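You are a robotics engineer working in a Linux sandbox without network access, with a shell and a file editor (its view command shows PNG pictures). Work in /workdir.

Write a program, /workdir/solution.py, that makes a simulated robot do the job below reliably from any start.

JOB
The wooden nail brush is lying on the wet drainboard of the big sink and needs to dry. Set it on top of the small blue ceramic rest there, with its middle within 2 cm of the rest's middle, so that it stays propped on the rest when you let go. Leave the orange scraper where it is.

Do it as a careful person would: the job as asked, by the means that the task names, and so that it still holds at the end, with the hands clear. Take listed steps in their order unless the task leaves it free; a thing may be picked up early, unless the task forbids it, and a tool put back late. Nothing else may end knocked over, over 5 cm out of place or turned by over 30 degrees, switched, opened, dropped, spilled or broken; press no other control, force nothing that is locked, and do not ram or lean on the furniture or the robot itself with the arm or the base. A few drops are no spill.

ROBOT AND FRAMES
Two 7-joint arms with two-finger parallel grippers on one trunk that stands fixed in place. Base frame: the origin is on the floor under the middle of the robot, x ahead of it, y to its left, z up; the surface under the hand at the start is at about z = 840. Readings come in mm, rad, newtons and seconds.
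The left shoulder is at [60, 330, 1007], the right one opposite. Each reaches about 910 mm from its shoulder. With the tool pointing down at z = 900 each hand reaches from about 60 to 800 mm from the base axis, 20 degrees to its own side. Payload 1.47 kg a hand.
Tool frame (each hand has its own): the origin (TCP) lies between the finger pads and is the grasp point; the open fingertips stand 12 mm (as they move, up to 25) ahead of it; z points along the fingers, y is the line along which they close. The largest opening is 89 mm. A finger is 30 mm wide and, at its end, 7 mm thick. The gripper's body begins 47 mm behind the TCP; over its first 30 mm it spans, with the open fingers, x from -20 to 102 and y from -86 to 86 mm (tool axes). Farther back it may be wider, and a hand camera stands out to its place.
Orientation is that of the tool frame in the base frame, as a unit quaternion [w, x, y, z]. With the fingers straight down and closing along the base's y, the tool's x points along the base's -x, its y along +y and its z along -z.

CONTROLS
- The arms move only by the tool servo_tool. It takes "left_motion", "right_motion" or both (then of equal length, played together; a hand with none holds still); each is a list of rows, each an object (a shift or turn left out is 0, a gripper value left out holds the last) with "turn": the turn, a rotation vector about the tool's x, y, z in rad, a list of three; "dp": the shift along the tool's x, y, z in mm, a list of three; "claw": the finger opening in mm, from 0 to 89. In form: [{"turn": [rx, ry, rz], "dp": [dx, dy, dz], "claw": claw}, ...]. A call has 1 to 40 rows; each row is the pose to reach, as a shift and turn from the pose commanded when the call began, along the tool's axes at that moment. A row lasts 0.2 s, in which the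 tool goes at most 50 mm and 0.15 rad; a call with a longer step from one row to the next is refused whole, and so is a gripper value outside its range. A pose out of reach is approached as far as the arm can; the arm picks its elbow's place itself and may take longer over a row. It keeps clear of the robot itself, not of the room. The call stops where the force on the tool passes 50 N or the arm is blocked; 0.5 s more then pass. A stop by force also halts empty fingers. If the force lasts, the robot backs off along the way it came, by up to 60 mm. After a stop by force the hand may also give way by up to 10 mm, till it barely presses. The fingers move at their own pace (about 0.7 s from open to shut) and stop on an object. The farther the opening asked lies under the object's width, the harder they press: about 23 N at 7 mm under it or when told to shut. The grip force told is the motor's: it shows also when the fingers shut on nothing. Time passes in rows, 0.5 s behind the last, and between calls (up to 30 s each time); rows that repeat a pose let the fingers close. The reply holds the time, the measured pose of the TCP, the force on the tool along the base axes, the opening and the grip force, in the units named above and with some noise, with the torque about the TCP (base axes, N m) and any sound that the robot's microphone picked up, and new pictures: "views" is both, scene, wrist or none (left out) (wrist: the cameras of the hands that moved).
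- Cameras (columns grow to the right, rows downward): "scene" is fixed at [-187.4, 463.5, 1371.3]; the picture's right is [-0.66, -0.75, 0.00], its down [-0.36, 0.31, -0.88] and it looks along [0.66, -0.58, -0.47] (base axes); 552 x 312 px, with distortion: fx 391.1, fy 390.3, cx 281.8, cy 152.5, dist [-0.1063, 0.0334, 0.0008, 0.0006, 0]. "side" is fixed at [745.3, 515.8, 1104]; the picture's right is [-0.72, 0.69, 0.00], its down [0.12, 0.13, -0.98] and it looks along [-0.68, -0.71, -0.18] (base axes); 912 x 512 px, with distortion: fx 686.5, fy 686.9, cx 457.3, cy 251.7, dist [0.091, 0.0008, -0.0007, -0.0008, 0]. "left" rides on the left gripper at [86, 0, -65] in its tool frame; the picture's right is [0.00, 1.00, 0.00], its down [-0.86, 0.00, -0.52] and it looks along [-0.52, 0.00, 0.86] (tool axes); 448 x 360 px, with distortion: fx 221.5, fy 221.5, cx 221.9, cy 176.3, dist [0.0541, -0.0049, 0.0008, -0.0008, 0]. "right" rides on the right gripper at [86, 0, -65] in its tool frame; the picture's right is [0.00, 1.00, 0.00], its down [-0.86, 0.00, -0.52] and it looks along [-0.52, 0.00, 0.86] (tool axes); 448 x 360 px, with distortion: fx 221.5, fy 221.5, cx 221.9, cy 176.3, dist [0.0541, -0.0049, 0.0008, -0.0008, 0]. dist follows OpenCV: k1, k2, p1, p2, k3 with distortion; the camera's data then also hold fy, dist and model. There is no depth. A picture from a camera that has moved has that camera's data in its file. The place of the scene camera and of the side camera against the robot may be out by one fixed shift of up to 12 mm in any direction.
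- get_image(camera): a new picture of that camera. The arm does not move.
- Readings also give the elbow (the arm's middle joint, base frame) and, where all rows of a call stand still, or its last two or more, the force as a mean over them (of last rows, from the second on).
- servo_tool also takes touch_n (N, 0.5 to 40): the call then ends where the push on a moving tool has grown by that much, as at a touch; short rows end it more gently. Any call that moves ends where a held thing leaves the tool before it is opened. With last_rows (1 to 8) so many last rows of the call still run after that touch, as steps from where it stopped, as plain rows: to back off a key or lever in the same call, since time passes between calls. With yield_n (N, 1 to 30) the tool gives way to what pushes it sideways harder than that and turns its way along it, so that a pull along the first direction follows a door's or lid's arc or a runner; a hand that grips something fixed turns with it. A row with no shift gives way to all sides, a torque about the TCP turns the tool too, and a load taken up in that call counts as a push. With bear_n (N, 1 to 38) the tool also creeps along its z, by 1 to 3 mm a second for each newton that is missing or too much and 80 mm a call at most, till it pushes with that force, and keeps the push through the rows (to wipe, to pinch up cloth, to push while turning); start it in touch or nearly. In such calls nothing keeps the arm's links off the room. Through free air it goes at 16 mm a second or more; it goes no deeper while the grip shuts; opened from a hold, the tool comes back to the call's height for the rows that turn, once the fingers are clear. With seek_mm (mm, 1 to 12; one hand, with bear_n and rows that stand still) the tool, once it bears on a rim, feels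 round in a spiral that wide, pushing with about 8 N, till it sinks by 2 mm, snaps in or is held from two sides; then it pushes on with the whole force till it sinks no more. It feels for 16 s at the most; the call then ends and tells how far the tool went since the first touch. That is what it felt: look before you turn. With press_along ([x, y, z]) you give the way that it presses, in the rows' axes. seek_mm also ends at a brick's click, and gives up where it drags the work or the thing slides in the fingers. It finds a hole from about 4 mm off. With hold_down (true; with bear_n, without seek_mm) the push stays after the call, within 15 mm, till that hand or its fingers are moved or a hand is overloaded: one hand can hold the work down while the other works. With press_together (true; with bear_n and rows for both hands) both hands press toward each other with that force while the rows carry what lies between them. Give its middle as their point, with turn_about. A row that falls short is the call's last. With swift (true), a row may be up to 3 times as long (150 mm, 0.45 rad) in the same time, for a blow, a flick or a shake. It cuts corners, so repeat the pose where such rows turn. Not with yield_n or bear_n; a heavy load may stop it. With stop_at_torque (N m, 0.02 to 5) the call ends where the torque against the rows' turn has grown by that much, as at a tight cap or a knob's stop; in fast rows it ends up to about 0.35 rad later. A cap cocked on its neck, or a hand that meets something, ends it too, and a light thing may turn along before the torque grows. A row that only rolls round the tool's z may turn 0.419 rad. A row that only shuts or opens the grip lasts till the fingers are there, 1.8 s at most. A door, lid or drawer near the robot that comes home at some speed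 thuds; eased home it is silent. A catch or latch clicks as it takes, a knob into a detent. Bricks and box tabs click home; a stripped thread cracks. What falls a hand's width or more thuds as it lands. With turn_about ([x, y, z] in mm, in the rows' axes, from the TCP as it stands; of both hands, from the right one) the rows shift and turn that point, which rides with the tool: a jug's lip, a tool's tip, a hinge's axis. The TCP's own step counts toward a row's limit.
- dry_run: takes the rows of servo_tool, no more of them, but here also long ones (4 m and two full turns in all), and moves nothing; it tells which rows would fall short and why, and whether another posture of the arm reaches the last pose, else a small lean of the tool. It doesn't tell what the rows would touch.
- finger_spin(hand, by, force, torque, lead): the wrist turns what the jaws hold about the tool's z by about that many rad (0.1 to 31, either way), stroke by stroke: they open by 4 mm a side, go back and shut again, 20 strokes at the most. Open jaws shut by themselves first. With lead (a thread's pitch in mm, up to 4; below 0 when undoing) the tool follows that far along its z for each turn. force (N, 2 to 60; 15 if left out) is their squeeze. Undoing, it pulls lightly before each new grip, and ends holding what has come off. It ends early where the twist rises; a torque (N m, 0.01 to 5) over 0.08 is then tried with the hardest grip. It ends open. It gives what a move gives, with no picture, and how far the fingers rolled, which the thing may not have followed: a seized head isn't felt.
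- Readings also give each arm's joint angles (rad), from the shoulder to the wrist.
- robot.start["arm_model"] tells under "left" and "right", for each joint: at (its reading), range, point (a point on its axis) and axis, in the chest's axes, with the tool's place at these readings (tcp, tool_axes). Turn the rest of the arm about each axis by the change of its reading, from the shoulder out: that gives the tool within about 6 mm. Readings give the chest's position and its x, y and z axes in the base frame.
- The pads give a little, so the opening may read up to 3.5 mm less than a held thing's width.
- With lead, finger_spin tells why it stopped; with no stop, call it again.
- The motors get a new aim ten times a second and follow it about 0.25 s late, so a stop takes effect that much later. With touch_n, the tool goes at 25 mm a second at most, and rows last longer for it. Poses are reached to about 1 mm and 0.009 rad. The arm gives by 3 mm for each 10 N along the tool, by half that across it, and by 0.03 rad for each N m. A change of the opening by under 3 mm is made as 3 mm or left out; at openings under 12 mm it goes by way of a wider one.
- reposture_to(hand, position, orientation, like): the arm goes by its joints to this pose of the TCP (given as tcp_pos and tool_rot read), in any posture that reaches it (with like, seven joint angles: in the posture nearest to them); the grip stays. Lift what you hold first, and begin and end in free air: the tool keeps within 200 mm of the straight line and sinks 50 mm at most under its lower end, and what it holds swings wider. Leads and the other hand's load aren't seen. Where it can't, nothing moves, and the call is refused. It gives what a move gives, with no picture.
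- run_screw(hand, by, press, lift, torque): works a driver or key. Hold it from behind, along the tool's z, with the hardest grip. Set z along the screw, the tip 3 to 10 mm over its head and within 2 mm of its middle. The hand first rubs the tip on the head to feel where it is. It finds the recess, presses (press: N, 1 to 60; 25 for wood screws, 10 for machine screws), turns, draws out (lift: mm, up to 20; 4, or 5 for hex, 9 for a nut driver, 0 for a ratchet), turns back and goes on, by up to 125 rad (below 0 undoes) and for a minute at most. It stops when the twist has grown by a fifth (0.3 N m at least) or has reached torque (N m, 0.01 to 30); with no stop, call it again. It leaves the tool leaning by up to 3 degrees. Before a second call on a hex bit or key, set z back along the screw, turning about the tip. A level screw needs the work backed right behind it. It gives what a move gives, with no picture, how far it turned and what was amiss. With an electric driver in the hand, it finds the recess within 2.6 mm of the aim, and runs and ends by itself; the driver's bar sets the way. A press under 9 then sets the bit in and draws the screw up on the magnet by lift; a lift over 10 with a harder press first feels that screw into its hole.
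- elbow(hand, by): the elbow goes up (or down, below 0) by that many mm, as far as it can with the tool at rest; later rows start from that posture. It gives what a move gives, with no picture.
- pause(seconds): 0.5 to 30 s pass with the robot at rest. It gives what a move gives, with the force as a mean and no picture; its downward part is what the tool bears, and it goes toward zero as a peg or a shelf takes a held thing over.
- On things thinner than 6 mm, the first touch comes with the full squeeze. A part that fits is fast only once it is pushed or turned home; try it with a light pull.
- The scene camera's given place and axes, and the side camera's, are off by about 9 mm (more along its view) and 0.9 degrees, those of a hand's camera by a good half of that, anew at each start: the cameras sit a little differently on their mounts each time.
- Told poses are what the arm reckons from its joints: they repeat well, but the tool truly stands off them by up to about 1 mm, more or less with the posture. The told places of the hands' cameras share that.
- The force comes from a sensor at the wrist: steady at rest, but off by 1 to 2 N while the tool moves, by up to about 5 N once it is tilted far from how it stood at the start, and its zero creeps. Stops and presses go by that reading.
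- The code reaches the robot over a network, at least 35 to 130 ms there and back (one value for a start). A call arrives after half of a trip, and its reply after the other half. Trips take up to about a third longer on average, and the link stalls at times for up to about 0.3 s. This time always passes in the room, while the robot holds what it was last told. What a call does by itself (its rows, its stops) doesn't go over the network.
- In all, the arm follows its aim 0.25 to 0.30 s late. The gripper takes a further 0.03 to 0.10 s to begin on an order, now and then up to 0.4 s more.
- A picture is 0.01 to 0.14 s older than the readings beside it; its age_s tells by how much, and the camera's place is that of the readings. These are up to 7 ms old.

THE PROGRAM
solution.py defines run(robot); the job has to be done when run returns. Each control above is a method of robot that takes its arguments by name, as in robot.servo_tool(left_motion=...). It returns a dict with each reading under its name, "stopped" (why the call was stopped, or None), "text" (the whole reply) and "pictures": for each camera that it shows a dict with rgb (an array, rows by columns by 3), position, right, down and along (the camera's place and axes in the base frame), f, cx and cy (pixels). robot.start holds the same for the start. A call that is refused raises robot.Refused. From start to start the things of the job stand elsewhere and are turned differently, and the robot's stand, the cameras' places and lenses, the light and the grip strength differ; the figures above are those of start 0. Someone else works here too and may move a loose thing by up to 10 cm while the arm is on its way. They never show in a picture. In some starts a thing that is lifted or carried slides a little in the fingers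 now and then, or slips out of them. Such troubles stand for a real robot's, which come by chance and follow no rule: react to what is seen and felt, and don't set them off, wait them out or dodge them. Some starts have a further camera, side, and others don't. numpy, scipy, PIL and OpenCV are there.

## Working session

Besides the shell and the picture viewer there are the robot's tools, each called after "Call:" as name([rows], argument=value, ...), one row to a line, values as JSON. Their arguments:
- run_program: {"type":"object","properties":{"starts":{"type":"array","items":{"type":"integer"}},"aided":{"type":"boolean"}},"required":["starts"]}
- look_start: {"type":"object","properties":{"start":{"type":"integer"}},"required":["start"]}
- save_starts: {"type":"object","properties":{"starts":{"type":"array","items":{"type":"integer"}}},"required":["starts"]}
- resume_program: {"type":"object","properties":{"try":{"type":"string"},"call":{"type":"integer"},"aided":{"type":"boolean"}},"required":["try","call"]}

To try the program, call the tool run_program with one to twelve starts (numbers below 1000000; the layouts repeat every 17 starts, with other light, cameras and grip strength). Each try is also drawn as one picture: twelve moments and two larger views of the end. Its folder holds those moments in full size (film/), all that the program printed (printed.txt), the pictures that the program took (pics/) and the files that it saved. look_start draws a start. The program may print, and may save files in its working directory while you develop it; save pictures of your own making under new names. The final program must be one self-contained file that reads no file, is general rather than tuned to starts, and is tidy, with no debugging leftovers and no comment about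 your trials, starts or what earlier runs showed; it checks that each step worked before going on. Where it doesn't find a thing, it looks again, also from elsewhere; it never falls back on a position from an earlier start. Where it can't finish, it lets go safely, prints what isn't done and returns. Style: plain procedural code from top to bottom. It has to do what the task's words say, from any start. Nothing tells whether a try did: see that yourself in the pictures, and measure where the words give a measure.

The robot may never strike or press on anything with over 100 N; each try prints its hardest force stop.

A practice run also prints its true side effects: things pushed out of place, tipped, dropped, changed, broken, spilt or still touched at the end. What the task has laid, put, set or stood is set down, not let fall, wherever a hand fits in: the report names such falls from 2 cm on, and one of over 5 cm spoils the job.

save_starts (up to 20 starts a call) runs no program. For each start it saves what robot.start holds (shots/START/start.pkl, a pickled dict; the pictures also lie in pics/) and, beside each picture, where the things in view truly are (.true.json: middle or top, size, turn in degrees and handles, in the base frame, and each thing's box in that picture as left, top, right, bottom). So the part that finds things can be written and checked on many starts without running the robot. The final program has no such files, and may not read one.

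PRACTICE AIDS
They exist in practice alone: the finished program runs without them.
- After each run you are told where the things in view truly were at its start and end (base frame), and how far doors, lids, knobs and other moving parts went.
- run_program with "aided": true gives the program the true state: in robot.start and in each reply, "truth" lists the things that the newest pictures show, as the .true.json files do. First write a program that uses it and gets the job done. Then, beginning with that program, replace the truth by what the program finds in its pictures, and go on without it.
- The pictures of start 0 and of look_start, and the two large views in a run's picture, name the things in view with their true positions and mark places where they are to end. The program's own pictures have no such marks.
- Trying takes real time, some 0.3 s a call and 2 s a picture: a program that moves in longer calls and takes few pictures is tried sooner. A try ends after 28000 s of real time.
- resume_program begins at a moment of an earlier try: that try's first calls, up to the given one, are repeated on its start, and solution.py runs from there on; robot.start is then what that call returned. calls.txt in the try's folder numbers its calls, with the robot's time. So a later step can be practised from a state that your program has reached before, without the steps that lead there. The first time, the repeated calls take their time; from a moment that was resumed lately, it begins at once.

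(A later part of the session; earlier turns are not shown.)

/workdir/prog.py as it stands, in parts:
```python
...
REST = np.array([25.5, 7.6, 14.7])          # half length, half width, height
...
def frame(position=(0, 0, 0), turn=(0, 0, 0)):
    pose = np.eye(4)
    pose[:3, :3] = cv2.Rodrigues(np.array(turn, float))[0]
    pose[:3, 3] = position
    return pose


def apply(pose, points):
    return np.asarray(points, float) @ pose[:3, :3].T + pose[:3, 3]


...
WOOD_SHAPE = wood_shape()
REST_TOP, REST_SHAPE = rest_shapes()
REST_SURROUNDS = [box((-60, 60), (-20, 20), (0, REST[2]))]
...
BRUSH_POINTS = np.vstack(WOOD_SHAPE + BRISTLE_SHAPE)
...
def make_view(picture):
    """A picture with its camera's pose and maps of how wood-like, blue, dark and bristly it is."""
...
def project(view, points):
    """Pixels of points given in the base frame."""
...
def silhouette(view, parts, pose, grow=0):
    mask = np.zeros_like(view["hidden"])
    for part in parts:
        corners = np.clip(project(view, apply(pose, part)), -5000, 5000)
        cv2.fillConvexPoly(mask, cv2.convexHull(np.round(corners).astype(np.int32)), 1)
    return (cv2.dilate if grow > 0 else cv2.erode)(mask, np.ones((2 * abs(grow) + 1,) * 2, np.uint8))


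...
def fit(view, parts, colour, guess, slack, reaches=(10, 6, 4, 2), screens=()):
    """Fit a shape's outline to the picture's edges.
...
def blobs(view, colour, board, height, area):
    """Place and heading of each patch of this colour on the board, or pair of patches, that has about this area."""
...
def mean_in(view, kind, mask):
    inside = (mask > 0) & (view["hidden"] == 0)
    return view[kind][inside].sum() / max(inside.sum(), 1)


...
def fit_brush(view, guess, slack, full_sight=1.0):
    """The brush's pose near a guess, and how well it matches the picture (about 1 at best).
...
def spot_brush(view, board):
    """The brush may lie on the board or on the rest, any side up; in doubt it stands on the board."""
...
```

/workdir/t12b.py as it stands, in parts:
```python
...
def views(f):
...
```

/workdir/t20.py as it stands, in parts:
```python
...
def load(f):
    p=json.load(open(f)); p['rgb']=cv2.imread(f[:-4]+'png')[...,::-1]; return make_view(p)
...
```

```bash
cd /workdir && cat stage.py && cat dbg.py && cat sl.sh && ls runs | tail -14 && sh sl.sh 043_start6815 170 | head -90; ls runs/043_start6815 runs/043_start6815/pics | head -60
```

```text
# ---- practice staging: push the brush somewhere awkward, then run the job afresh
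TARGETS={(350,-95):(112,-375),(659,-110):(400,-375),(333,-35):(26,-375),(284,230):(26,-45),(337,-1):(150,-327),
         (524,145):(244,-13),(537,110):(60,-375),(421,97):(150,-104),(509,35):(140,-375),(428,181):(170,-112)}
_job=do_job
def do_job(job):
    survey(job)
    b=[t for t in job['now']['truth'] if t['name']=='nail brush']
    c=job['brush'][:2,3]; key=min(TARGETS,key=lambda k:norm(c-k)); hand,hold,grasp=get_ready(job)
    for _ in range(4):
        top=np.r_[job['brush'][:2,3],840+33.4+24,nearest(heading_of(job['brush']),grasp[3],np.pi),0]
        travel(job,hand,raised(top,100)); job['brush']=spot_in(job,'brush',[look(job,hand)])
        if job['brush'] is None: search(job,'brush'); continue
        top[:2]=job['brush'][:2,3]
        move(job,hand,raised(top,25),SLIDE,pace=10); p=spot_in(job,'brush',[look(job,hand)])
        if p is not None and norm(p[:2,3]-top[:2])>15: job['brush']=p; set_claw(job,hand,OPEN); continue
        if feel(job,hand,raised(top,-8),pace=2,force=3):
            here=station_now(job,hand); goal=here.copy(); goal[:2]=apply(job['board'],[*TARGETS[key],0])[:2]
            servo(job,hand,rows_for(job,hand,np.linspace(here,goal,38)),bear_n=5)
            break
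        draw_back(job,hand); search(job,'brush')
    draw_back(job,hand); look(job,hand)
    print('STAGED',[(np.round(apply(inv(job['board']),t['centre'])).tolist(),t['yaw'],t['tilt']) for t in job['now']['truth'] if t['name'] in('nail brush','chopstick rest')])
    job['brush']=None
    globals()['survey']=lambda job:True
    return _job(job)


# ---- DEV LOGGING
def _wrap():
    import functools, time
    g=globals(); last={}
    def err(pose,name):
        t=last.get(name)
        if pose is None: return 'None'
        s=f"{np.round(pose[:3,3],1)} h{np.degrees(heading_of(pose)):.1f} roll{np.degrees(roll_of(pose)):.1f} pitch{np.degrees(np.arcsin(pose[2,0])):.1f}"
        if t: s+=f" ERR {np.round(pose[:3,3]-t['centre'] if name=='nail brush' else pose[:3,3]-t['centre']+[0,0,7.3],1)} {np.degrees(nearest(heading_of(pose)-np.radians(t['yaw']),0,np.pi)):.1f} truetilt {t['tilt']}"
        return s
    def mk(name):
        f=g[name]
        def w(*a,**k):
            r=f(*a,**k)
            job=a[0] if isinstance(a[0],dict) and 'robot' in a[0] else None
            if name=='servo':
                for t in job['now'].get('truth',[]): last[t['name']]=t
                if r: print(f"   [{job['now']['time']:.1f}] stopped: {r[:110]}",np.round(station_now(job,a[1]),2))
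            elif name in('spot_brush','spot_rest'): print('   ',name,'hand' if 'tool' in a[0] else 'fixed',err(r[0],'nail brush' if name=='spot_brush' else 'chopstick rest'),f'q{r[1]:.2f}')
            elif name=='follow_brush':
                if len(a)<3: print('    follow',err(r,'nail brush'))
            elif name=='look_at_hold': print('    hold',r is not None,np.round(job['hold'][:3,3],1),f"pitch {np.degrees(np.arctan(job['hold'][2,0]/job['hold'][0,0])):.1f} w {opening_now(job,job['hand'])}",err(job['brush'],'nail brush'))
            elif name=='fit_mount': print('    mount',np.round((inv(a[2])@r[0])[:3,3],1),round(r[1],2))
            elif name=='find_board': print('    board',np.round(r[0][:2,3],1),round(np.degrees(heading_of(r[0])),1),round(r[1],2))
            elif name=='reachable':
                if not r: print('    unreachable',np.round(a[2][-1],2))
            elif name=='choose_placing': print(f"[{job['now']['time']:.1f}]",name,None if r is None else (np.round(r,2),'room',np.round(clearance(job,r,42,job['hold']),1),'off',np.round(apply(inv(job['rest']),(tool_pose(r)@job['hold'])[:3,3]),1),'phi',round(np.degrees(nearest(r[3]-heading_of(job['rest']),0,np.pi)))))
            elif name=='get_ready': print(f"[{job['now']['time']:.1f}]",name,r and (r[0],np.round(r[2],2),np.round(r[1][:3,3],1)))
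            elif name=='choose_route': print('    route',[np.round(s[:3]).tolist() for s in r])
            elif name=='carry': print(f"[{job['now']['time']:.1f}]",name,r,np.round(station_now(job,a[1]),2))
            else: print(f"[{job['now']['time']:.1f}]",name,r)
            return r
        g[name]=w
    for n in 'servo spot_brush spot_rest look_at_hold fit_mount find_board reachable choose_placing get_ready pick_up slide_clear carry lower_onto_rest let_go stays_on_rest follow_brush choose_route search put_back'.split(): mk(n)
    SPOT.update(brush=g['spot_brush'],rest=g['spot_rest'])
    store=[]; hv=g['hand_view']
    def hand_view(job,hand,picture):
        v=hv(job,hand,picture)
        store.append(dict(pic=picture,pose=v['pose'].copy(),hidden=v['hidden'].copy(),tool=v['tool'].copy(),hold=None if job['hold'] is None else job['hold'].copy(),
            opening=opening_now(job,hand),truth=job['now'].get('truth'),board=job.get('board'),time=job['now']['time'],rest=job.get('rest')))
        return v
    g['hand_view']=hand_view
    r0=g['run']
    def run(robot):
        np.set_printoptions(suppress=True)
        if robot.start['time']>0.5:
            class P:
                def __init__(s,r): s.r=r
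                def __getattr__(s,n): return getattr(s.r,n)
            real=robot; robot=P(real)
            robot.start=real.servo_tool(left_motion=[{"dp":[0,0,0]}],right_motion=[{"dp":[0,0,0]}],views="both")
        for t in robot.start.get('truth',[]): last[t['name']]=t
        import io,contextlib
        buf=io.StringIO()
        try:
            with contextlib.redirect_stdout(buf): r0(robot)
        finally:
            import pickle; pickle.dump(store,open('views.pkl','wb'))
            open('log.txt','w').write(buf.getvalue())
            print('\n'.join(l for l in buf.getvalue().splitlines() if l[:1] not in '[ '))
    g['run']=run
_wrap()
grep -v "fixed\|mount" runs/$1/log.txt | cut -c1-${2:-200}
041_start5109
041_start5110
041_start5111
042_start188885
043_start6800
043_start6803
043_start6805
043_start6807
043_start6809
043_start6810
043_start6812
043_start6814
043_start6815
043_start6816
    board [240.5 222. ] 0.6 0.42
    spot_brush hand [352.8 -93.8 853.9] h-2.2 roll-0.3 pitch-3.7 ERR [ 2.8  1.2 -3.1] -2.2 truetilt 0 q0.90
    spot_brush hand [350.7 -94.6 854.1] h2.6 roll-1.0 pitch-4.8 ERR [ 0.7  0.4 -2.9] 2.6 truetilt 0 q0.96
    spot_rest hand [821.9 -91.2 840. ] h65.0 roll0.0 pitch0.0 ERR [2.9 2.8 0.3] -0.0 truetilt 0 q0.98
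    spot_rest hand [822.3 -94.1 840. ] h66.3 roll0.0 pitch-0.0 ERR [ 3.3 -0.1  0.3] 1.3 truetilt 0 q0.98
    board [240.5 221. ] 0.6 0.47
    spot_brush hand [350.9 -94.7 856.8] h-2.2 roll0.7 pitch-4.0 ERR [ 0.9  0.3 -0.2] -2.2 truetilt 0 q0.94
    spot_rest hand [823.2 -95.4 840. ] h65.7 roll0.0 pitch0.0 ERR [ 4.2 -1.4  0.3] 0.7 truetilt 0 q0.96
[16.0] get_ready ('right', array([343.32, -94.37, 875.34,  -3.18,   0.62]), array([-4.6,  0. , 19.5]))
    spot_brush hand [349.1 -94.5 856.1] h-0.2 roll2.8 pitch-0.5 ERR [-0.9  0.5 -0.9] -0.2 truetilt 0 q0.97
    spot_brush hand [318.1 -32.3 857.3] h1.6 roll-0.3 pitch0.1 ERR [ 0.1 -0.3  0.3] -0.4 truetilt 0 q0.70
    spot_brush hand [317.2 -31.6 856.2] h2.1 roll2.2 pitch-0.7 ERR [-0.8  0.4 -0.8] 0.1 truetilt 0 q0.98
    spot_brush hand [317.4 -31.6 856.2] h2.2 roll2.4 pitch-0.0 ERR [-0.6  0.4 -0.8] 0.2 truetilt 0 q0.58
   [47.0] stopped: stopped in row 14 (right hand): the force on the tool changed by as much as was asked; the commanded pose now  [317.6  -30.7  899.2   -3.11   0.01]
STAGED [([113.0, -375.0, 17.0], -178.0, 0), ([575.0, -321.0, 7.0], -115.0, 0)]
    spot_brush hand None q0.00
    spot_brush hand [ 366.1 -154.2  880.4] h1.1 roll1.1 pitch17.2 ERR [ 9.1 -1.2 23.4] -0.9 truetilt 0 q0.80
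[63.1] search True
[63.1] get_ready ('right', array([ 358.58, -154.35,  898.91,   -3.12,    0.62]), array([-4.6,  0. , 19.5]))
    spot_brush hand [ 356.5 -153.1  865.4] h0.7 roll1.3 pitch18.1 ERR [-0.5 -0.1  8.4] -1.3 truetilt 0 q0.91
    spot_rest hand None q0.00
The brush lies too near the rim; sliding it clear.
   [79.5] stopped: stopped in row 19 (right hand): the force on the tool changed by as much as was asked; the commanded pose now  [ 356.1  -153.    909.5    -3.13   -0.  
[79.5] slide_clear None
[79.5] pick_up False
    spot_brush hand None q0.00
    spot_brush hand [ 365.5 -154.6  879. ] h0.9 roll2.1 pitch16.3 ERR [ 8.5 -1.6 22. ] -1.1 truetilt 0 q0.80
[86.1] search True
[86.1] get_ready ('right', array([ 357.91, -154.7 ,  897.51,   -3.13,    0.62]), array([-4.6,  0. , 19.5]))
    spot_brush hand [ 356.4 -153.4  866. ] h0.8 roll1.6 pitch18.6 ERR [-0.6 -0.4  9. ] -1.2 truetilt 0 q0.89
    spot_rest hand None q0.00
The brush lies too near the rim; sliding it clear.
   [101.2] stopped: stopped in row 19 (right hand): the force on the tool changed by as much as was asked; the commanded pose now  [ 356.3  -153.2   909.8    -3.13    0.0
[101.2] slide_clear None
[101.2] pick_up False
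    spot_brush hand None q0.00
    spot_brush hand [ 365.5 -155.   878.9] h1.2 roll1.6 pitch16.5 ERR [ 8.5 -2.  21.9] -0.8 truetilt 0 q0.81
[107.8] search True
[107.8] get_ready ('right', array([ 357.97, -155.15,  897.48,   -3.12,    0.62]), array([-4.6,  0. , 19.5]))
    spot_brush hand [ 355.7 -153.1  864.1] h1.0 roll2.2 pitch18.5 ERR [-1.3 -0.1  7.1] -1.0 truetilt 0 q0.90
    spot_rest hand None q0.00
The brush lies too near the rim; sliding it clear.
   [122.7] stopped: stopped in row 20 (right hand): the force on the tool changed by as much as was asked; the commanded pose now  [ 355.9  -152.7   909.4    -3.12    0. 
[122.7] slide_clear None
[122.7] pick_up False
    spot_brush hand None q0.00
    spot_brush hand [ 365.5 -154.5  879.4] h1.0 roll2.2 pitch16.6 ERR [ 8.5 -1.5 22.4] -1.0 truetilt 0 q0.79
[129.3] search True
[129.3] get_ready ('right', array([ 357.94, -154.59,  897.96,   -3.12,    0.62]), array([-4.6,  0. , 19.5]))
    spot_brush hand [ 356.3 -153.5  864.7] h0.8 roll0.5 pitch18.0 ERR [-0.7 -0.5  7.7] -1.2 truetilt 0 q0.92
    spot_rest hand None q0.00
The brush lies too near the rim; sliding it clear.
   [144.3] stopped: stopped in row 19 (right hand): the force on the tool changed by as much as was asked; the commanded pose now  [ 356.   -153.2   909.7    -3.13   -0. 
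[144.3] slide_clear None
[144.3] pick_up False
    spot_brush hand None q0.00
    spot_brush hand [ 365.9 -154.6  879.4] h1.0 roll1.3 pitch17.0 ERR [ 8.9 -1.6 22.4] -1.0 truetilt 0 q0.80
[150.9] search True
[150.9] get_ready ('right', array([ 358.31, -154.74,  897.91,   -3.12,    0.62]), array([-4.6,  0. , 19.5]))
    spot_brush hand [ 356.  -153.5  864.3] h0.7 roll1.1 pitch18.1 ERR [-1.  -0.5  7.3] -1.3 truetilt 0 q0.91
    spot_rest hand None q0.00
The brush lies too near the rim; sliding it clear.
   [165.7] stopped: stopped in row 19 (right hand): the force on the tool changed by as much as was asked; the commanded pose now  [ 355.7  -153.4   910.4    -3.13   -0. 
[165.7] slide_clear None
[165.7] pick_up False
    spot_brush hand None q0.00
    spot_brush hand [ 365.2 -154.4  878.6] h0.9 roll2.3 pitch16.3 ERR [ 8.2 -1.4 21.6] -1.1 truetilt 0 q0.80
[171.2] search True
[171.2] get_ready ('right', array([ 357.65, -154.54,  897.2 ,   -3.13,    0.62]), array([-4.6,  0. , 19.5]))
    spot_brush hand [ 357.7 -153.1  865.4] h0.7 roll1.6 pitch14.3 ERR [ 0.7 -0.1  8.4] -1.3 truetilt 0 q0.89
    spot_rest hand None q0.00
The brush lies too near the rim; sliding it clear.
   [185.9] stopped: stopped in row 20 (right hand): the force on the tool changed by as much as was asked; the commanded pose now  [ 357.8  -152.4   908.4    -3.13    0.0
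[185.9] slide_clear None
[185.9] pick_up False
    spot_brush hand None q0.00
    spot_brush hand [ 365.7 -154.7  879. ] h1.0 roll1.7 pitch16.3 ERR [ 8.7 -1.7 22. ] -1.0 truetilt 0 q0.81
[192.8] search True
[192.8] get_ready ('right', array([ 358.14, -154.85,  897.58,   -3.12,    0.62]), array([-4.6,  0. , 19.5]))
    spot_brush hand [ 356.3 -153.2  865. ] h0.9 roll1.2 pitch18.1 ERR [-0.7 -0.2  8. ] -1.1 truetilt 0 q0.91
    spot_rest hand None q0.00
The brush lies too near the rim; sliding it clear.
   [207.5] stopped: stopped in row 19 (right hand): the force on the tool changed by as much as was asked; the commanded pose now  [ 356.4  -153.2   909.7    -3.12    0. 
[207.5] slide_clear None
[207.5] pick_up False
    spot_brush hand None q0.00
    spot_brush hand [ 365.4 -154.8  878.8] h0.9 roll1.7 pitch16.0 ERR [ 8.4 -1.8 21.8] -1.1 truetilt 0 q0.81
[214.1] search True
[214.1] get_ready ('right', array([ 357.84, -154.91,  897.36,   -3.13,    0.62]), array([-4.6,  0. , 19.5]))
    spot_brush hand [ 356.8 -153.5  865.6] h0.8 roll0.9 pitch18.8 ERR [-0.2 -0.5  8.6] -1.2 truetilt 0 q0.90
runs/043_start6815:
calls.txt
film
film.png
log.txt
pics
printed.txt
solution.py
views.pkl

runs/043_start6815/pics:
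000_left.json
000_left.png
000_right.json
000_right.png
000_scene.json
000_scene.png
000_side.json
000_side.png
005_right.json
005_right.png
011_right.json
011_right.png
014_right.json
014_right.png
019_right.json
019_right.png
021_right.json
021_right.png
030_right.json
030_right.png
031_left.json
031_left.png
032_right.json
032_right.png
033_scene.json
033_scene.png
034_side.json
034_side.png
038_right.json
038_right.png
046_left.json
046_left.png
047_right.json
047_right.png
048_scene.json
048_scene.png
049_side.json
049_side.png
053_right.json
053_right.png
060_left.json
060_left.png
062_right.json
062_right.png
063_scene.json
063_scene.png
064_side.json
064_side.png
068_right.json
```

```bash
cd /workdir && cat mont.py; python mont.py v/m.png runs/043_start6815/pics/030_right.png runs/043_start6815/pics/038_right.png runs/043_start6815/pics/032_right.png runs/043_start6815/pics/033_scene.png; tail -5 runs/043_start6815/printed.txt
```

```text
import sys,cv2,numpy as np
out=sys.argv[1]; fs=sys.argv[2:]
ims=[]
for f in fs:
    im=cv2.resize(cv2.imread(f),(448,360)); cv2.putText(im,'/'.join(f.split('/')[-3::2]),(4,352),0,0.45,(0,255,0),1); ims.append(im)
while len(ims)%3: ims.append(np.zeros_like(ims[0]))
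cv2.imwrite(out,np.vstack([np.hstack(ims[i:i+3]) for i in range(0,len(ims),3)]))
The brush lies too near the rim; sliding it clear.
The brush lies too near the rim; sliding it clear.
The brush lies too near the rim; sliding it clear.
The brush lies too near the rim; sliding it clear.
Not done: the brush could not be set on the rest.
```

View /workdir/v/m.png

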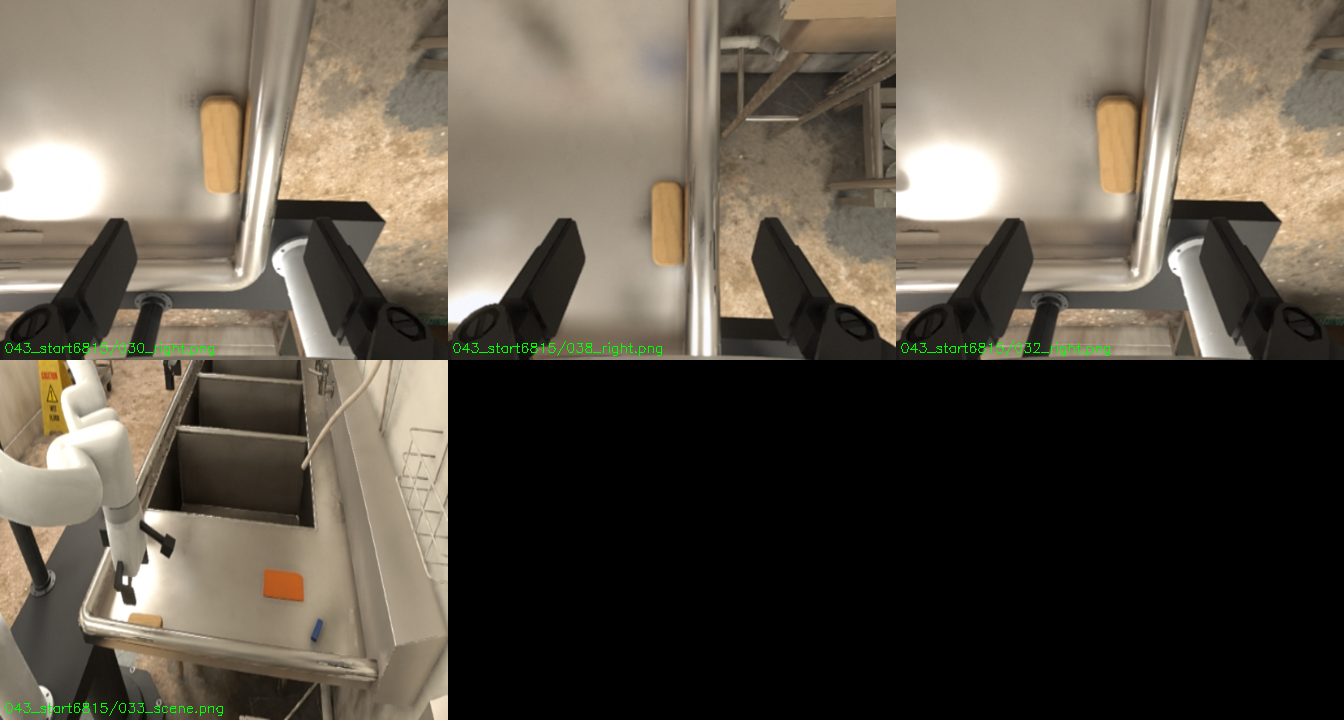

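```bash
cd /workdir && grep -n "mount" runs/043_start6815/log.txt | head -12; cat > t21.py <<'E'
import pickle,sys,cv2,numpy as np
exec(open('prog.py').read())
S=pickle.load(open(f'runs/{sys.argv[1]}/views.pkl','rb'))
ims=[]
for k in map(int,sys.argv[2:]):
    s=S[k]; v=make_view(s['pic']); v['pose']=s['pose']; v['hidden']=s['hidden']; v['tool']=s['tool']
    t=[t for t in s['truth'] if t['name']=='nail brush'][0]
    print(k,s['time'],t)
    T=frame(t['centre'],[0,0,np.radians(t['yaw'])])
    p,q=spot_brush(v,s['board'])
    print(p,q, fit_brush(v,T,(30,8,8,4,6,20)))
    c=project(v,T[:3,3]); Z=6
    x0,y0=int(c[0]-50),int(c[1]-65)
    im=cv2.resize(np.ascontiguousarray(s['pic']['rgb'][max(y0,0):y0+130,max(x0,0):x0+100,::-1]),None,fx=Z,fy=Z,interpolation=cv2.INTER_CUBIC)
    for P,col in ((T,(0,255,0)),(p,(255,0,0))):
        if P is None: continue
        px=(project(v,apply(P,WOOD_SHAPE[0]))-[max(x0,0),max(y0,0)]+.5)*Z
        cv2.polylines(im,[cv2.convexHull(px.astype(np.int32))],True,col,1)
    ims.append(cv2.resize(im,(600,780)))
cv2.imwrite('v/m.png',np.hstack(ims))
E
python - <<'E'
import pickle
S=pickle.load(open('/workdir/runs/043_start6815/views.pkl','rb'))
for k,s in enumerate(S[:16]): print(k,s['time'],s['tool'][:3,3].round())
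E
python t21.py 043_start6815 9 10
```

```text
1:    mount [ 2.5  0.4 -0.5] 0.48
2:    mount [ 0.9  2.5 -5.6] 0.94
12:    mount [ 0.3  2.2 -5.6] 0.8
17:    mount [ 0.3  1.9 -5.5] 0.94
20:    mount [ 0.6  2.  -5.9] 0.94
24:    mount [ 0.5  2.1 -5.6] 0.92
26:    mount [ 5.4 -1.9 -5.6] 0.43
27:    mount [ 0.5  2.2 -5.6] 0.91
34:    mount [ 0.5  2.  -5.6] 0.99
41:    mount [ 5.6 -1.1 -6.3] 0.42
54:    mount [ 5.4 -1.9 -5.6] 0.43
67:    mount [ 5.6 -1.8 -5.9] 0.43
0 0.0 [ 376.  106. 1123.]
1 0.0 [ 385. -256. 1121.]
2 16.0 [ 403.   30. 1040.]
3 28.5 [351. -95. 998.]
4 32.3 [349. -95. 923.]
5 38.2 [318. -32. 998.]
6 42.5 [317. -32. 922.]
7 61.1 [ 357. -151.  990.]
8 62.1 [ 301.  450. 1100.]
9 63.1 [ 357. -151.  990.]
10 71.7 [ 359. -155. 1018.]
11 85.1 [ 301.  450. 1100.]
12 86.1 [ 356. -153.  990.]
13 93.6 [ 358. -155. 1017.]
14 106.8 [ 301.  450. 1100.]
15 107.8 [ 356. -152.  990.]
9 63.1 {'name': 'nail brush', 'centre': [357.0, -153.0, 857.0], 'size': [95.0, 36.0, 34.0], 'yaw': -178.0, 'tilt': 0, 'foot_top_z': [840.0, 874.0]}
[[ 9.55337324e-01 -2.47552748e-02 -2.94478819e-01  3.66132238e+02]
 [ 1.81277739e-02  9.99517685e-01 -2.52147031e-02 -1.54204647e+02]
 [ 2.94960984e-01  1.87503015e-02  9.55325308e-01  8.80359964e+02]
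 [ 0.00000000e+00  0.00000000e+00  0.00000000e+00  1.00000000e+00]] 0.8016151412136577 (array([[-9.56548764e-01,  2.96479281e-02, -2.90061135e-01,
         3.65885299e+02],
       [-2.27565536e-02, -9.99373580e-01, -2.71032616e-02,
        -1.54266939e+02],
       [-2.90682990e-01, -1.93247996e-02,  9.56624248e-01,
         8.79837112e+02],
       [ 0.00000000e+00,  0.00000000e+00,  0.00000000e+00,
         1.00000000e+00]]), np.float64(0.5723081397659376))
10 71.7 {'name': 'nail brush', 'centre': [357.0, -153.0, 857.0], 'size': [95.0, 36.0, 34.0], 'yaw': -178.0, 'tilt': 0, 'foot_top_z': [840.0, 874.0]}
[[ 9.50583510e-01 -1.97054845e-02 -3.09843001e-01  3.56497771e+02]
 [ 1.20575184e-02  9.99573988e-01 -2.65793051e-02 -1.53101521e+02]
 [ 3.10234762e-01  2.15299114e-02  9.50416148e-01  8.65413953e+02]
 [ 0.00000000e+00  0.00000000e+00  0.00000000e+00  1.00000000e+00]] 0.9124565747248645 (array([[-9.48791105e-01,  1.96798534e-02, -3.15290568e-01,
         3.56482260e+02],
       [-1.16955897e-02, -9.99561707e-01, -2.71957275e-02,
        -1.53110907e+02],
       [-3.15687586e-01, -2.21155553e-02,  9.48605424e-01,
         8.65617017e+02],
       [ 0.00000000e+00,  0.00000000e+00,  0.00000000e+00,
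         1.00000000e+00]]), np.float64(0.9139568780849266))
```

View /workdir/v/m.png

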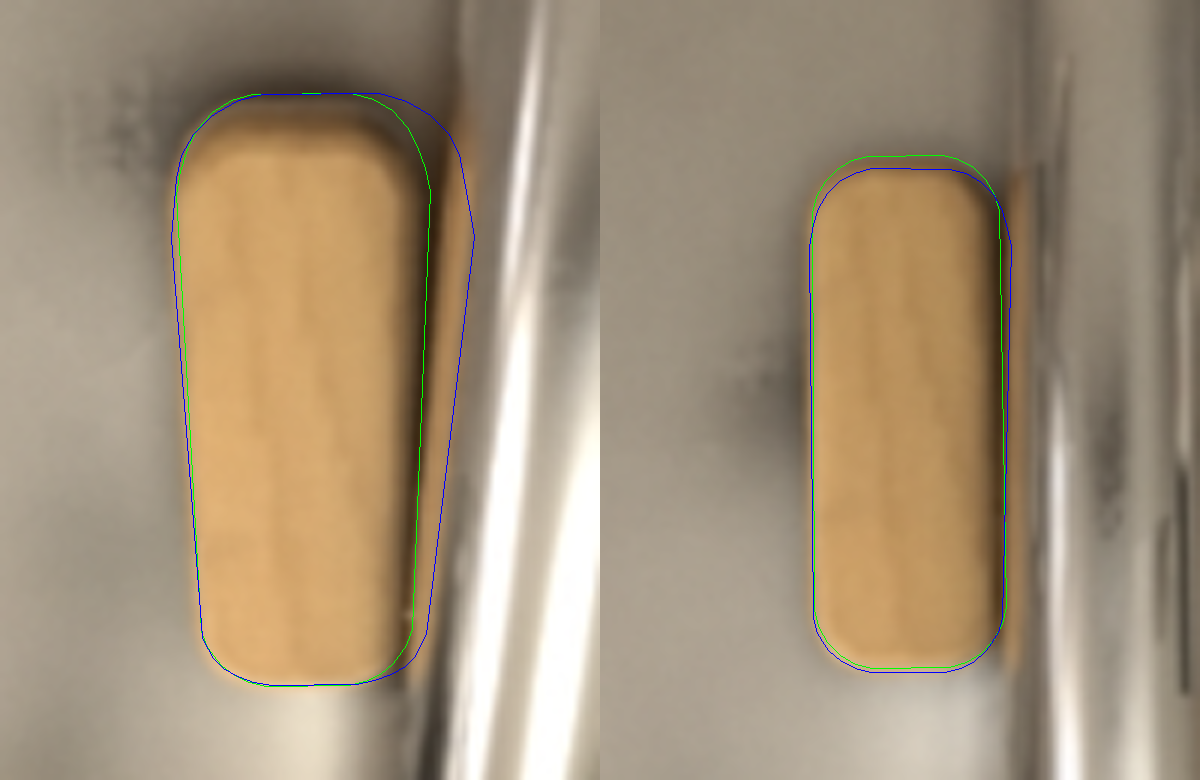

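```bash
cd /workdir && sh sl.sh 043_start6805 150 | grep -v unreachable | head -120
```

```text
    board [235.  284.5] -1.2 0.39
    spot_brush hand None q0.00
    spot_brush hand None q0.00
    spot_rest hand None q0.00
    spot_rest hand None q0.00
    board [238. 274.] 0.0 0.39
    spot_brush hand None q0.00
    spot_rest hand [308.7 167.1 840. ] h4.2 roll-0.0 pitch0.0 ERR [-0.3  0.1  0.3] 0.2 truetilt 0 q0.87
[10.5] get_ready ('right', array([281.09, 231.84, 871.49,   0.03,  -0.  ]), array([ 0. ,  0. , 14.3]))
    spot_brush hand [280.7 230.4 857.8] h0.0 roll-0.6 pitch7.9 ERR [-3.3  0.4  0.8] 0.0 truetilt 0 q0.86
    spot_brush hand [276.  230.1 858.1] h1.1 roll-0.1 pitch9.0 ERR [-8.   0.1  1.1] 1.1 truetilt 0 q0.48
   [27.2] stopped: stopped in row 15 (right hand): the force on the tool changed by as much as was asked; the commanded pose now  [281.4  230.7  898.9
STAGED [([30.0, -47.0, 17.0], -180.0, 0), ([71.0, -107.0, 7.0], 4.0, 0)]
    spot_brush hand [257.5 249.  852. ] h1.0 roll-179.7 pitch1.8 ERR [-10.5  22.   -5. ] 1.0 truetilt 0 q0.49
    spot_brush hand [268.4 227.1 856.2] h0.2 roll-0.1 pitch0.1 ERR [ 0.4  0.1 -0.8] 0.2 truetilt 0 q0.91
[42.3] search True
    board [238. 274.] 0.0 0.38
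    spot_brush hand None q0.00
    spot_rest hand [310.6 166.2 840. ] h3.3 roll-0.0 pitch0.0 ERR [ 1.6 -0.8  0.3] -0.7 truetilt 0 q0.94
[67.3] get_ready ('left', array([268.36, 227.06, 870.48,  -3.14,  -0.  ]), array([ 0. ,  0. , 14.3]))
    spot_brush hand [267.2 226.1 854.2] h0.7 roll-2.3 pitch-3.2 ERR [-0.8 -0.9 -2.8] 0.7 truetilt 0 q0.90
    spot_rest hand [308.6 166.3 839.9] h4.6 roll-0.0 pitch0.0 ERR [-0.4 -0.7  0.2] 0.6 truetilt 0 q0.84
    spot_brush hand [265.7 225.5 860.1] h1.1 roll-7.6 pitch-5.6 ERR [-2.3 -1.5  3.1] 1.1 truetilt 0 q0.71
    spot_rest hand None q0.00
    follow [268.  226.6 857.6] h0.5 roll-4.7 pitch-2.0 ERR [ 0.  -0.4  0.6] 0.5 truetilt 0
    spot_rest hand None q0.00
    hold True [ 2.9 -0.3 18.4] pitch 0.7 w 35.6 [268.5 225.9 856.5] h1.5 roll0.1 pitch-0.4 ERR [-0.5 -0.1 -0.5] 0.5 truetilt 0
[89.3] pick_up True
[89.3] choose_placing (array([305.53, 165.74, 889.58,  -3.06,   0.01]), 'room', array([41.7]), 'off', array([-0. ,  0. , 31.4]), 'phi', 0)
    route [[266.0, 226.0, 906.0], [274.0, 222.0, 906.0]]
[93.4] carry True [273.5  221.4  904.7   -3.06   0.01]
    hold True [ 3.  -0.2 18.3] pitch 0.9 w 35.6 [276.5 222.  886.5] h4.8 roll0.1 pitch-0.2 ERR [-0.5 -0.  -0.5] 0.8 truetilt 0
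    spot_rest hand None q0.00
The rest is not in sight; looking for it.
[94.2] choose_placing (array([294.86, 167.17, 889.64,  -3.22,   0.02]), 'room', array([31.3]), 'off', array([ 0. ,  0. , 31.4]), 'phi', -10)
    route [[273.0, 222.0, 906.0], [273.0, 227.0, 906.0]]
[96.5] carry True [272.7  227.   905.7   -3.22   0.01]
    hold True [ 2.9 -0.1 18.4] pitch 1.0 w 35.6 [275.7 226.8 887.3] h-3.7 roll-0.3 pitch-0.3 ERR [-0.3 -0.2 -0.7] 0.3 truetilt 1
    spot_rest hand None q0.00
The rest is not in sight; looking for it.
[97.3] choose_placing (array([294.87, 167.15, 889.73,  -3.22,   0.02]), 'room', array([31.2]), 'off', array([ 0. ,  0. , 31.4]), 'phi', -10)
    route [[273.0, 227.0, 906.0], [292.0, 95.0, 906.0]]
[101.5] carry True [292.1   95.3  905.8   -3.22   0.02]
    hold True [ 2.8 -0.2 18.3] pitch 0.7 w 35.6 [295.1  95.6 887.6] h-4.2 roll-0.1 pitch0.5 ERR [ 0.1  0.6 -0.4] 0.8 truetilt 1
    spot_rest hand None q0.00
The rest is not in sight; looking for it.
[102.3] choose_placing (array([295.08, 166.81, 889.64,  -3.02,   0.01]), 'room', array([31.]), 'off', array([ 0. ,  0. , 31.4]), 'phi', 0)
    route [[292.0, 96.0, 906.0], [289.0, 239.0, 906.0]]
[106.8] carry True [289.4  239.4  905.7   -3.03   0.01]
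    hold True [ 3.1 -0.2 18.2] pitch 0.4 w 35.6 [292.8 239.6 887.7] h7.1 roll-0.1 pitch0.2 ERR [-0.2  0.6 -0.3] 0.1 truetilt 0
    spot_rest hand None q0.00
The rest is not in sight; looking for it.
[107.6] choose_placing (array([294.79, 167.07, 889.59,  -3.22,   0.01]), 'room', array([31.2]), 'off', array([ 0. ,  0. , 31.4]), 'phi', -10)
    route [[290.0, 239.0, 906.0], [272.0, 227.0, 906.0]]
[112.0] carry True [272.3  227.   905.2   -3.21   0.01]
    hold True [ 2.9 -0.2 18.3] pitch 0.9 w 35.6 [275.5 226.9 887. ] h-3.6 roll-0.5 pitch-0.6 ERR [-0.5 -0.1 -0. ] 0.4 truetilt 0
    spot_rest hand None q0.00
The rest is not in sight; looking for it.
[112.8] choose_placing (array([295.02, 166.93, 889.71,  -3.22,   0.02]), 'room', array([31.3]), 'off', array([ 0. ,  0. , 31.4]), 'phi', -10)
    route [[272.0, 227.0, 906.0], [273.0, 227.0, 906.0]]
[115.2] carry True [272.3  227.2  906.    -3.22   0.01]
    hold True [ 2.8 -0.1 18.5] pitch 1.1 w 35.6 [275.3 227.2 887.5] h-4.0 roll0.2 pitch-0.5 ERR [-0.7  0.2 -0.5] 1.0 truetilt 0
    spot_rest hand None q0.00
The rest is not in sight; looking for it.
Setting the brush down again.
    route [[272.0, 227.0, 906.0], [266.0, 226.0, 906.0]]
[119.0] carry True [265.3  224.9  905.6   -3.13   0.01]
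   [123.1] stopped: stopped in row 18 (left hand): the force on the tool changed by as much as was asked; the commanded pose now l [265.8  225.6  875.
[124.5] put_back None
    spot_brush hand [268.1 224.9 855.1] h1.5 roll-1.6 pitch-2.2 ERR [-0.9 -1.1 -1.9] 0.5 truetilt 0 q0.92
    spot_brush hand None q0.00
[131.2] search True
    spot_rest hand [308.5 166.5 839.9] h5.0 roll0.0 pitch0.0 ERR [-0.5 -0.5  0.2] 1.0 truetilt 0 q0.93
    spot_rest hand None q0.00
[138.9] search True
[138.9] get_ready ('left', array([264.87, 224.83, 872.34,  -3.12,   0.25]), array([-1.2,  0. , 17.5]))
    spot_brush hand [267.7 225.2 855.4] h1.4 roll1.5 pitch0.5 ERR [-1.3 -0.8 -1.6] 0.4 truetilt 0 q0.97
    spot_rest hand [308.7 166.1 839.9] h3.5 roll-0.0 pitch0.0 ERR [-0.3 -0.9  0.2] -0.5 truetilt 0 q0.95
    spot_brush hand [268.  225.4 857. ] h1.1 roll-0.3 pitch2.0 ERR [-1.  -0.6  0. ] 0.1 truetilt 0 q0.89
    spot_rest hand [308.4 166.6 839.6] h4.3 roll0.0 pitch0.0 ERR [-0.6 -0.4 -0.1] 0.3 truetilt 0 q0.80
    follow [268.4 225.8 856.6] h1.2 roll-0.4 pitch0.3 ERR [-0.6 -0.2 -0.4] 0.2 truetilt 0
    spot_rest hand None q0.00
    hold True [-1.3 -0.2 17.7] pitch 14.1 w 36.0 [268.4 225.  856.9] h1.5 roll-0.4 pitch0.1 ERR [-0.6 -0.  -0.1] 0.5 truetilt 0
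[156.7] pick_up True
[156.7] choose_placing (array([305.27, 166.7 , 888.55,  -3.24,   0.25]), 'room', array([41.4]), 'off', array([ 0. ,  0. , 31.4]), 'phi', -10)
    route [[265.0, 225.0, 905.0], [279.0, 228.0, 905.0]]
[161.1] carry True [278.8  228.2  904.7   -3.24   0.25]
    hold True [-1.  -0.2 18.1] pitch 14.2 w 36.0 [282.4 227.9 886.9] h-5.2 roll0.0 pitch0.3 ERR [-0.6 -0.1 -0.1] 0.8 truetilt 1
    spot_rest hand None q0.00
The rest is not in sight; looking for it.
[161.9] choose_placing (array([302.74, 167.5 , 889.15,  -3.27,   0.25]), 'room', array([39.2]), 'off', array([-0. , -0. , 31.4]), 'phi', -10)
    route [[279.0, 228.0, 905.0], [278.0, 229.0, 905.0]]
[163.8] carry True [278.9  229.4  905.5   -3.27   0.24]
    hold True [-1.1 -0.2 17.9] pitch 13.8 w 36.0 [282.2 229.1 887.8] h-6.7 roll-0.1 pitch0.1 ERR [ 0.2  0.1 -0.2] 0.3 truetilt 1
    spot_rest hand None q0.00
The rest is not in sight; looking for it.
[164.6] choose_placing (array([303.18, 167.41, 889.  ,  -3.26,   0.24]), 'room', array([39.4]), 'off', array([ 0. , -0. , 31.4]), 'phi', -10)
    route [[279.0, 229.0, 905.0], [298.0, 96.0, 905.0]]
[169.8] carry True [297.2   95.2  904.5   -3.27   0.24]
    hold True [-1.4 -0.2 18.2] pitch 14.3 w 36.0 [300.2  94.9 886.4] h-6.7 roll0.0 pitch-0.4 ERR [-0.8  0.9 -0.6] 0.3 truetilt 1
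    spot_rest hand None q0.00
The rest is not in sight; looking for it.
[170.6] choose_placing (array([294.88, 166.63, 889.41,  -3.03,   0.25]), 'room', array([31.]), 'off', array([ 0. ,  0. , 31.4]), 'phi', 0)
    route [[297.0, 95.0, 905.0], [290.0, 239.0, 905.0]]
[174.5] carry True [289.8  239.   905.5   -3.03   0.25]
    hold True [-1.  -0.2 18. ] pitch 14.0 w 36.0 [293.4 239.5 888.1] h7.0 roll0.3 pitch0.1 ERR [-0.6  0.5  0.1] 0.0 truetilt 1
    spot_rest hand None q0.00
The rest is not in sight; looking for it.
[175.3] choose_placing (array([294.62, 166.48, 889.09,  -3.04,   0.24]), 'room', array([31.]), 'off', array([ 0. , -0. , 31.4]), 'phi', 0)
    route [[290.0, 239.0, 905.0], [291.0, 239.0, 905.0]]
[179.8] carry True [290.9  238.9  905.7   -3.04   0.25]
    hold True [-0.9 -0.2 18. ] pitch 14.0 w 36.0 [294.4 239.5 888.1] h6.5 roll0.3 pitch0.2 ERR [-0.6  0.5  0.1] 0.5 truetilt 1
    spot_rest hand None q0.00
The rest is not in sight; looking for it.
[180.6] choose_placing (array([294.66, 166.5 , 889.07,  -3.04,   0.24]), 'room', array([31.1]), 'off', array([ 0. , -0. , 31.4]), 'phi', 0)
    route [[291.0, 239.0, 905.0], [291.0, 239.0, 905.0]]
[183.3] carry True [290.9  239.2  904.3   -3.05   0.25]
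    hold True [-0.9 -0.2 17.9] pitch 14.0 w 36.0 [294.5 239.6 886.9] h5.9 roll-0.2 pitch0.2 ERR [-0.5  0.6 -0.1] -0.1 truetilt 0
    spot_rest hand None q0.00
The rest is not in sight; looking for it.
```

```bash
cd /workdir && ls runs/043_start6805/pics/*left.png | head -30; python - <<'E'
import pickle,cv2,numpy as np
exec(open('/workdir/prog.py').read())
S=pickle.load(open('/workdir/runs/043_start6805/views.pkl','rb'))
ims=[]
for k,s in enumerate(S):
    if s['hold'] is not None and 93<s['time']<172 and len(ims)<9:
        v=make_view(s['pic']); v['pose']=s['pose']; im=np.ascontiguousarray(s['pic']['rgb'][...,::-1])
        for part in REST_TOP:
            cv2.polylines(im,[cv2.convexHull(project(v,apply(s['rest'],part)).astype(np.int32))],True,(0,255,0),1)
        cv2.putText(im,f"{k} {s['time']:.0f}",(5,350),0,.5,(0,255,0))
        ims.append(im)
cv2.imwrite('/workdir/v/m.png',np.vstack([np.hstack(ims[i:i+3]) for i in (0,3,6)]))
E
```

```text
runs/043_start6805/pics/000_left.png
runs/043_start6805/pics/021_left.png
runs/043_start6805/pics/072_left.png
runs/043_start6805/pics/077_left.png
runs/043_start6805/pics/079_left.png
runs/043_start6805/pics/083_left.png
runs/043_start6805/pics/086_left.png
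runs/043_start6805/pics/090_left.png
runs/043_start6805/pics/096_left.png
runs/043_start6805/pics/101_left.png
runs/043_start6805/pics/106_left.png
runs/043_start6805/pics/111_left.png
runs/043_start6805/pics/116_left.png
runs/043_start6805/pics/126_left.png
runs/043_start6805/pics/131_left.png
runs/043_start6805/pics/138_left.png
runs/043_start6805/pics/140_left.png
runs/043_start6805/pics/144_left.png
runs/043_start6805/pics/147_left.png
runs/043_start6805/pics/151_left.png
runs/043_start6805/pics/156_left.png
runs/043_start6805/pics/161_left.png
runs/043_start6805/pics/166_left.png
runs/043_start6805/pics/171_left.png
runs/043_start6805/pics/176_left.png
runs/043_start6805/pics/186_left.png
runs/043_start6805/pics/190_left.png
runs/043_start6805/pics/196_left.png
runs/043_start6805/pics/198_left.png
runs/043_start6805/pics/202_left.png
```

View /workdir/v/m.png

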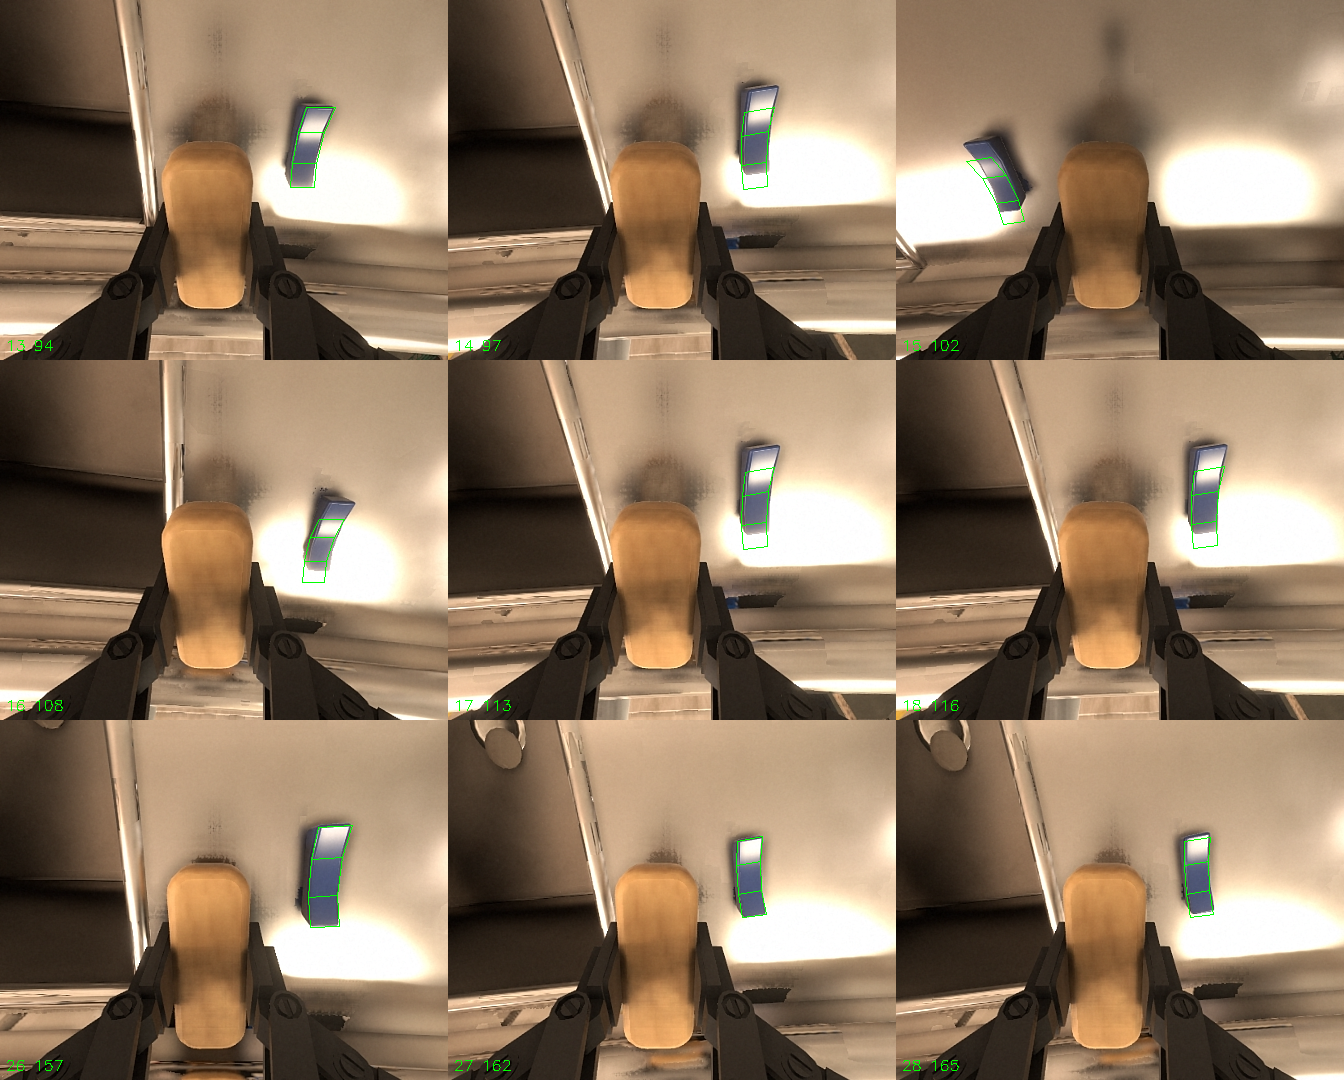

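```bash
cd /workdir && cat > t22.py <<'E'
import pickle,sys,cv2,numpy as np
exec(open('prog.py').read())
S=pickle.load(open(f'runs/{sys.argv[1]}/views.pkl','rb'))
ims=[]
for k in map(int,sys.argv[2:]):
    s=S[k]; v=make_view(s['pic']); v['pose']=s['pose']; v['hidden']=s['hidden'].copy(); v['tool']=s['tool']
    if s['hold'] is not None: v['hidden']|=silhouette(v,[BRUSH_POINTS],s['tool']@s['hold'],grow=1)
    print(k,'blobs',blobs(v,'blue',s['board'],11,4*REST[0]*REST[1]))
    g=frame([309,167,840],[0,0,np.radians(4)])
    for shape in (REST_TOP,REST_SHAPE):
        pose,in_sight,support=fit(v,shape,'blue',g,(30,30,.5,.1,.1,40))
        inside, around = silhouette(v, REST_SHAPE, pose, 2), silhouette(v, REST_SURROUNDS, pose)
        covered = v["blue"][inside > 0].sum() / max(v["blue"][(inside | around) > 0].sum(), 1)
        print('  ',pose[:3,3].round(1),in_sight,round(support,2),round(covered,2),round(mean_in(v,'blue',silhouette(v,shape,pose)),2))
    m=silhouette(v,REST_TOP,g,-3)>0
    log=np.log(v['image']+8); r,y=log[...,0]-log[...,1],log[...,1]-log[...,2]; light=v['image'].mean(-1)
    steel=(light >= np.percentile(light, 45)) & (light < 240) & (abs(r) < 0.2) & (abs(y) < 0.25)
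    print('   steel',steel.mean().round(2),np.median(r[steel]),np.median(y[steel]),'rest',np.percentile((-r-y)[m],[10,50,90]).round(2), 'all',np.median(r),np.median(y))
    ims.append(np.vstack([s['pic']['rgb'][...,::-1],cv2.cvtColor((v['blue']*255).astype(np.uint8),cv2.COLOR_GRAY2BGR)]))
cv2.imwrite('v/m.png',np.hstack(ims))
E
python t22.py 043_start6805 13 15 27
```

```text
13 blobs [(array([313.51540345, 169.07276287]), np.float64(0.0992948571282495))]
   [309.7 167.5 840.1] 1.0 0.77 0.59 0.35
   [308.7 167.9 840. ] 1.0 0.68 0.59 0.31
   steel 0.42 0.1560998 0.19706202 rest [-0.12  0.02  0.21] all 0.177881 0.21167946
15 blobs [(array([309.69051574, 164.95095448]), np.float64(0.11281461986587159)), (array([297.55508421, 162.31078483]), np.float64(-0.1342284988380799)), (array([327.33589449, 166.3694107 ]), np.float64(1.1700603493331057))]
   [308.4 166.2 839.5] 1.0 0.93 0.72 0.5
   [308.6 166.  839.6] 1.0 0.58 0.72 0.39
   steel 0.39 0.16095304 0.19631624 rest [-0.07  0.11  0.24] all 0.17452466 0.20490623
27 blobs [(array([304.85019529, 167.55935669]), np.float64(0.17849237874664334))]
   [308.6 167.  839.7] 1.0 0.94 0.66 0.66
   [308.4 167.1 839.7] 1.0 0.69 0.65 0.58
   steel 0.4 0.15867138 0.20126724 rest [-0.06  0.3   0.37] all 0.17570257 0.21121168
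```

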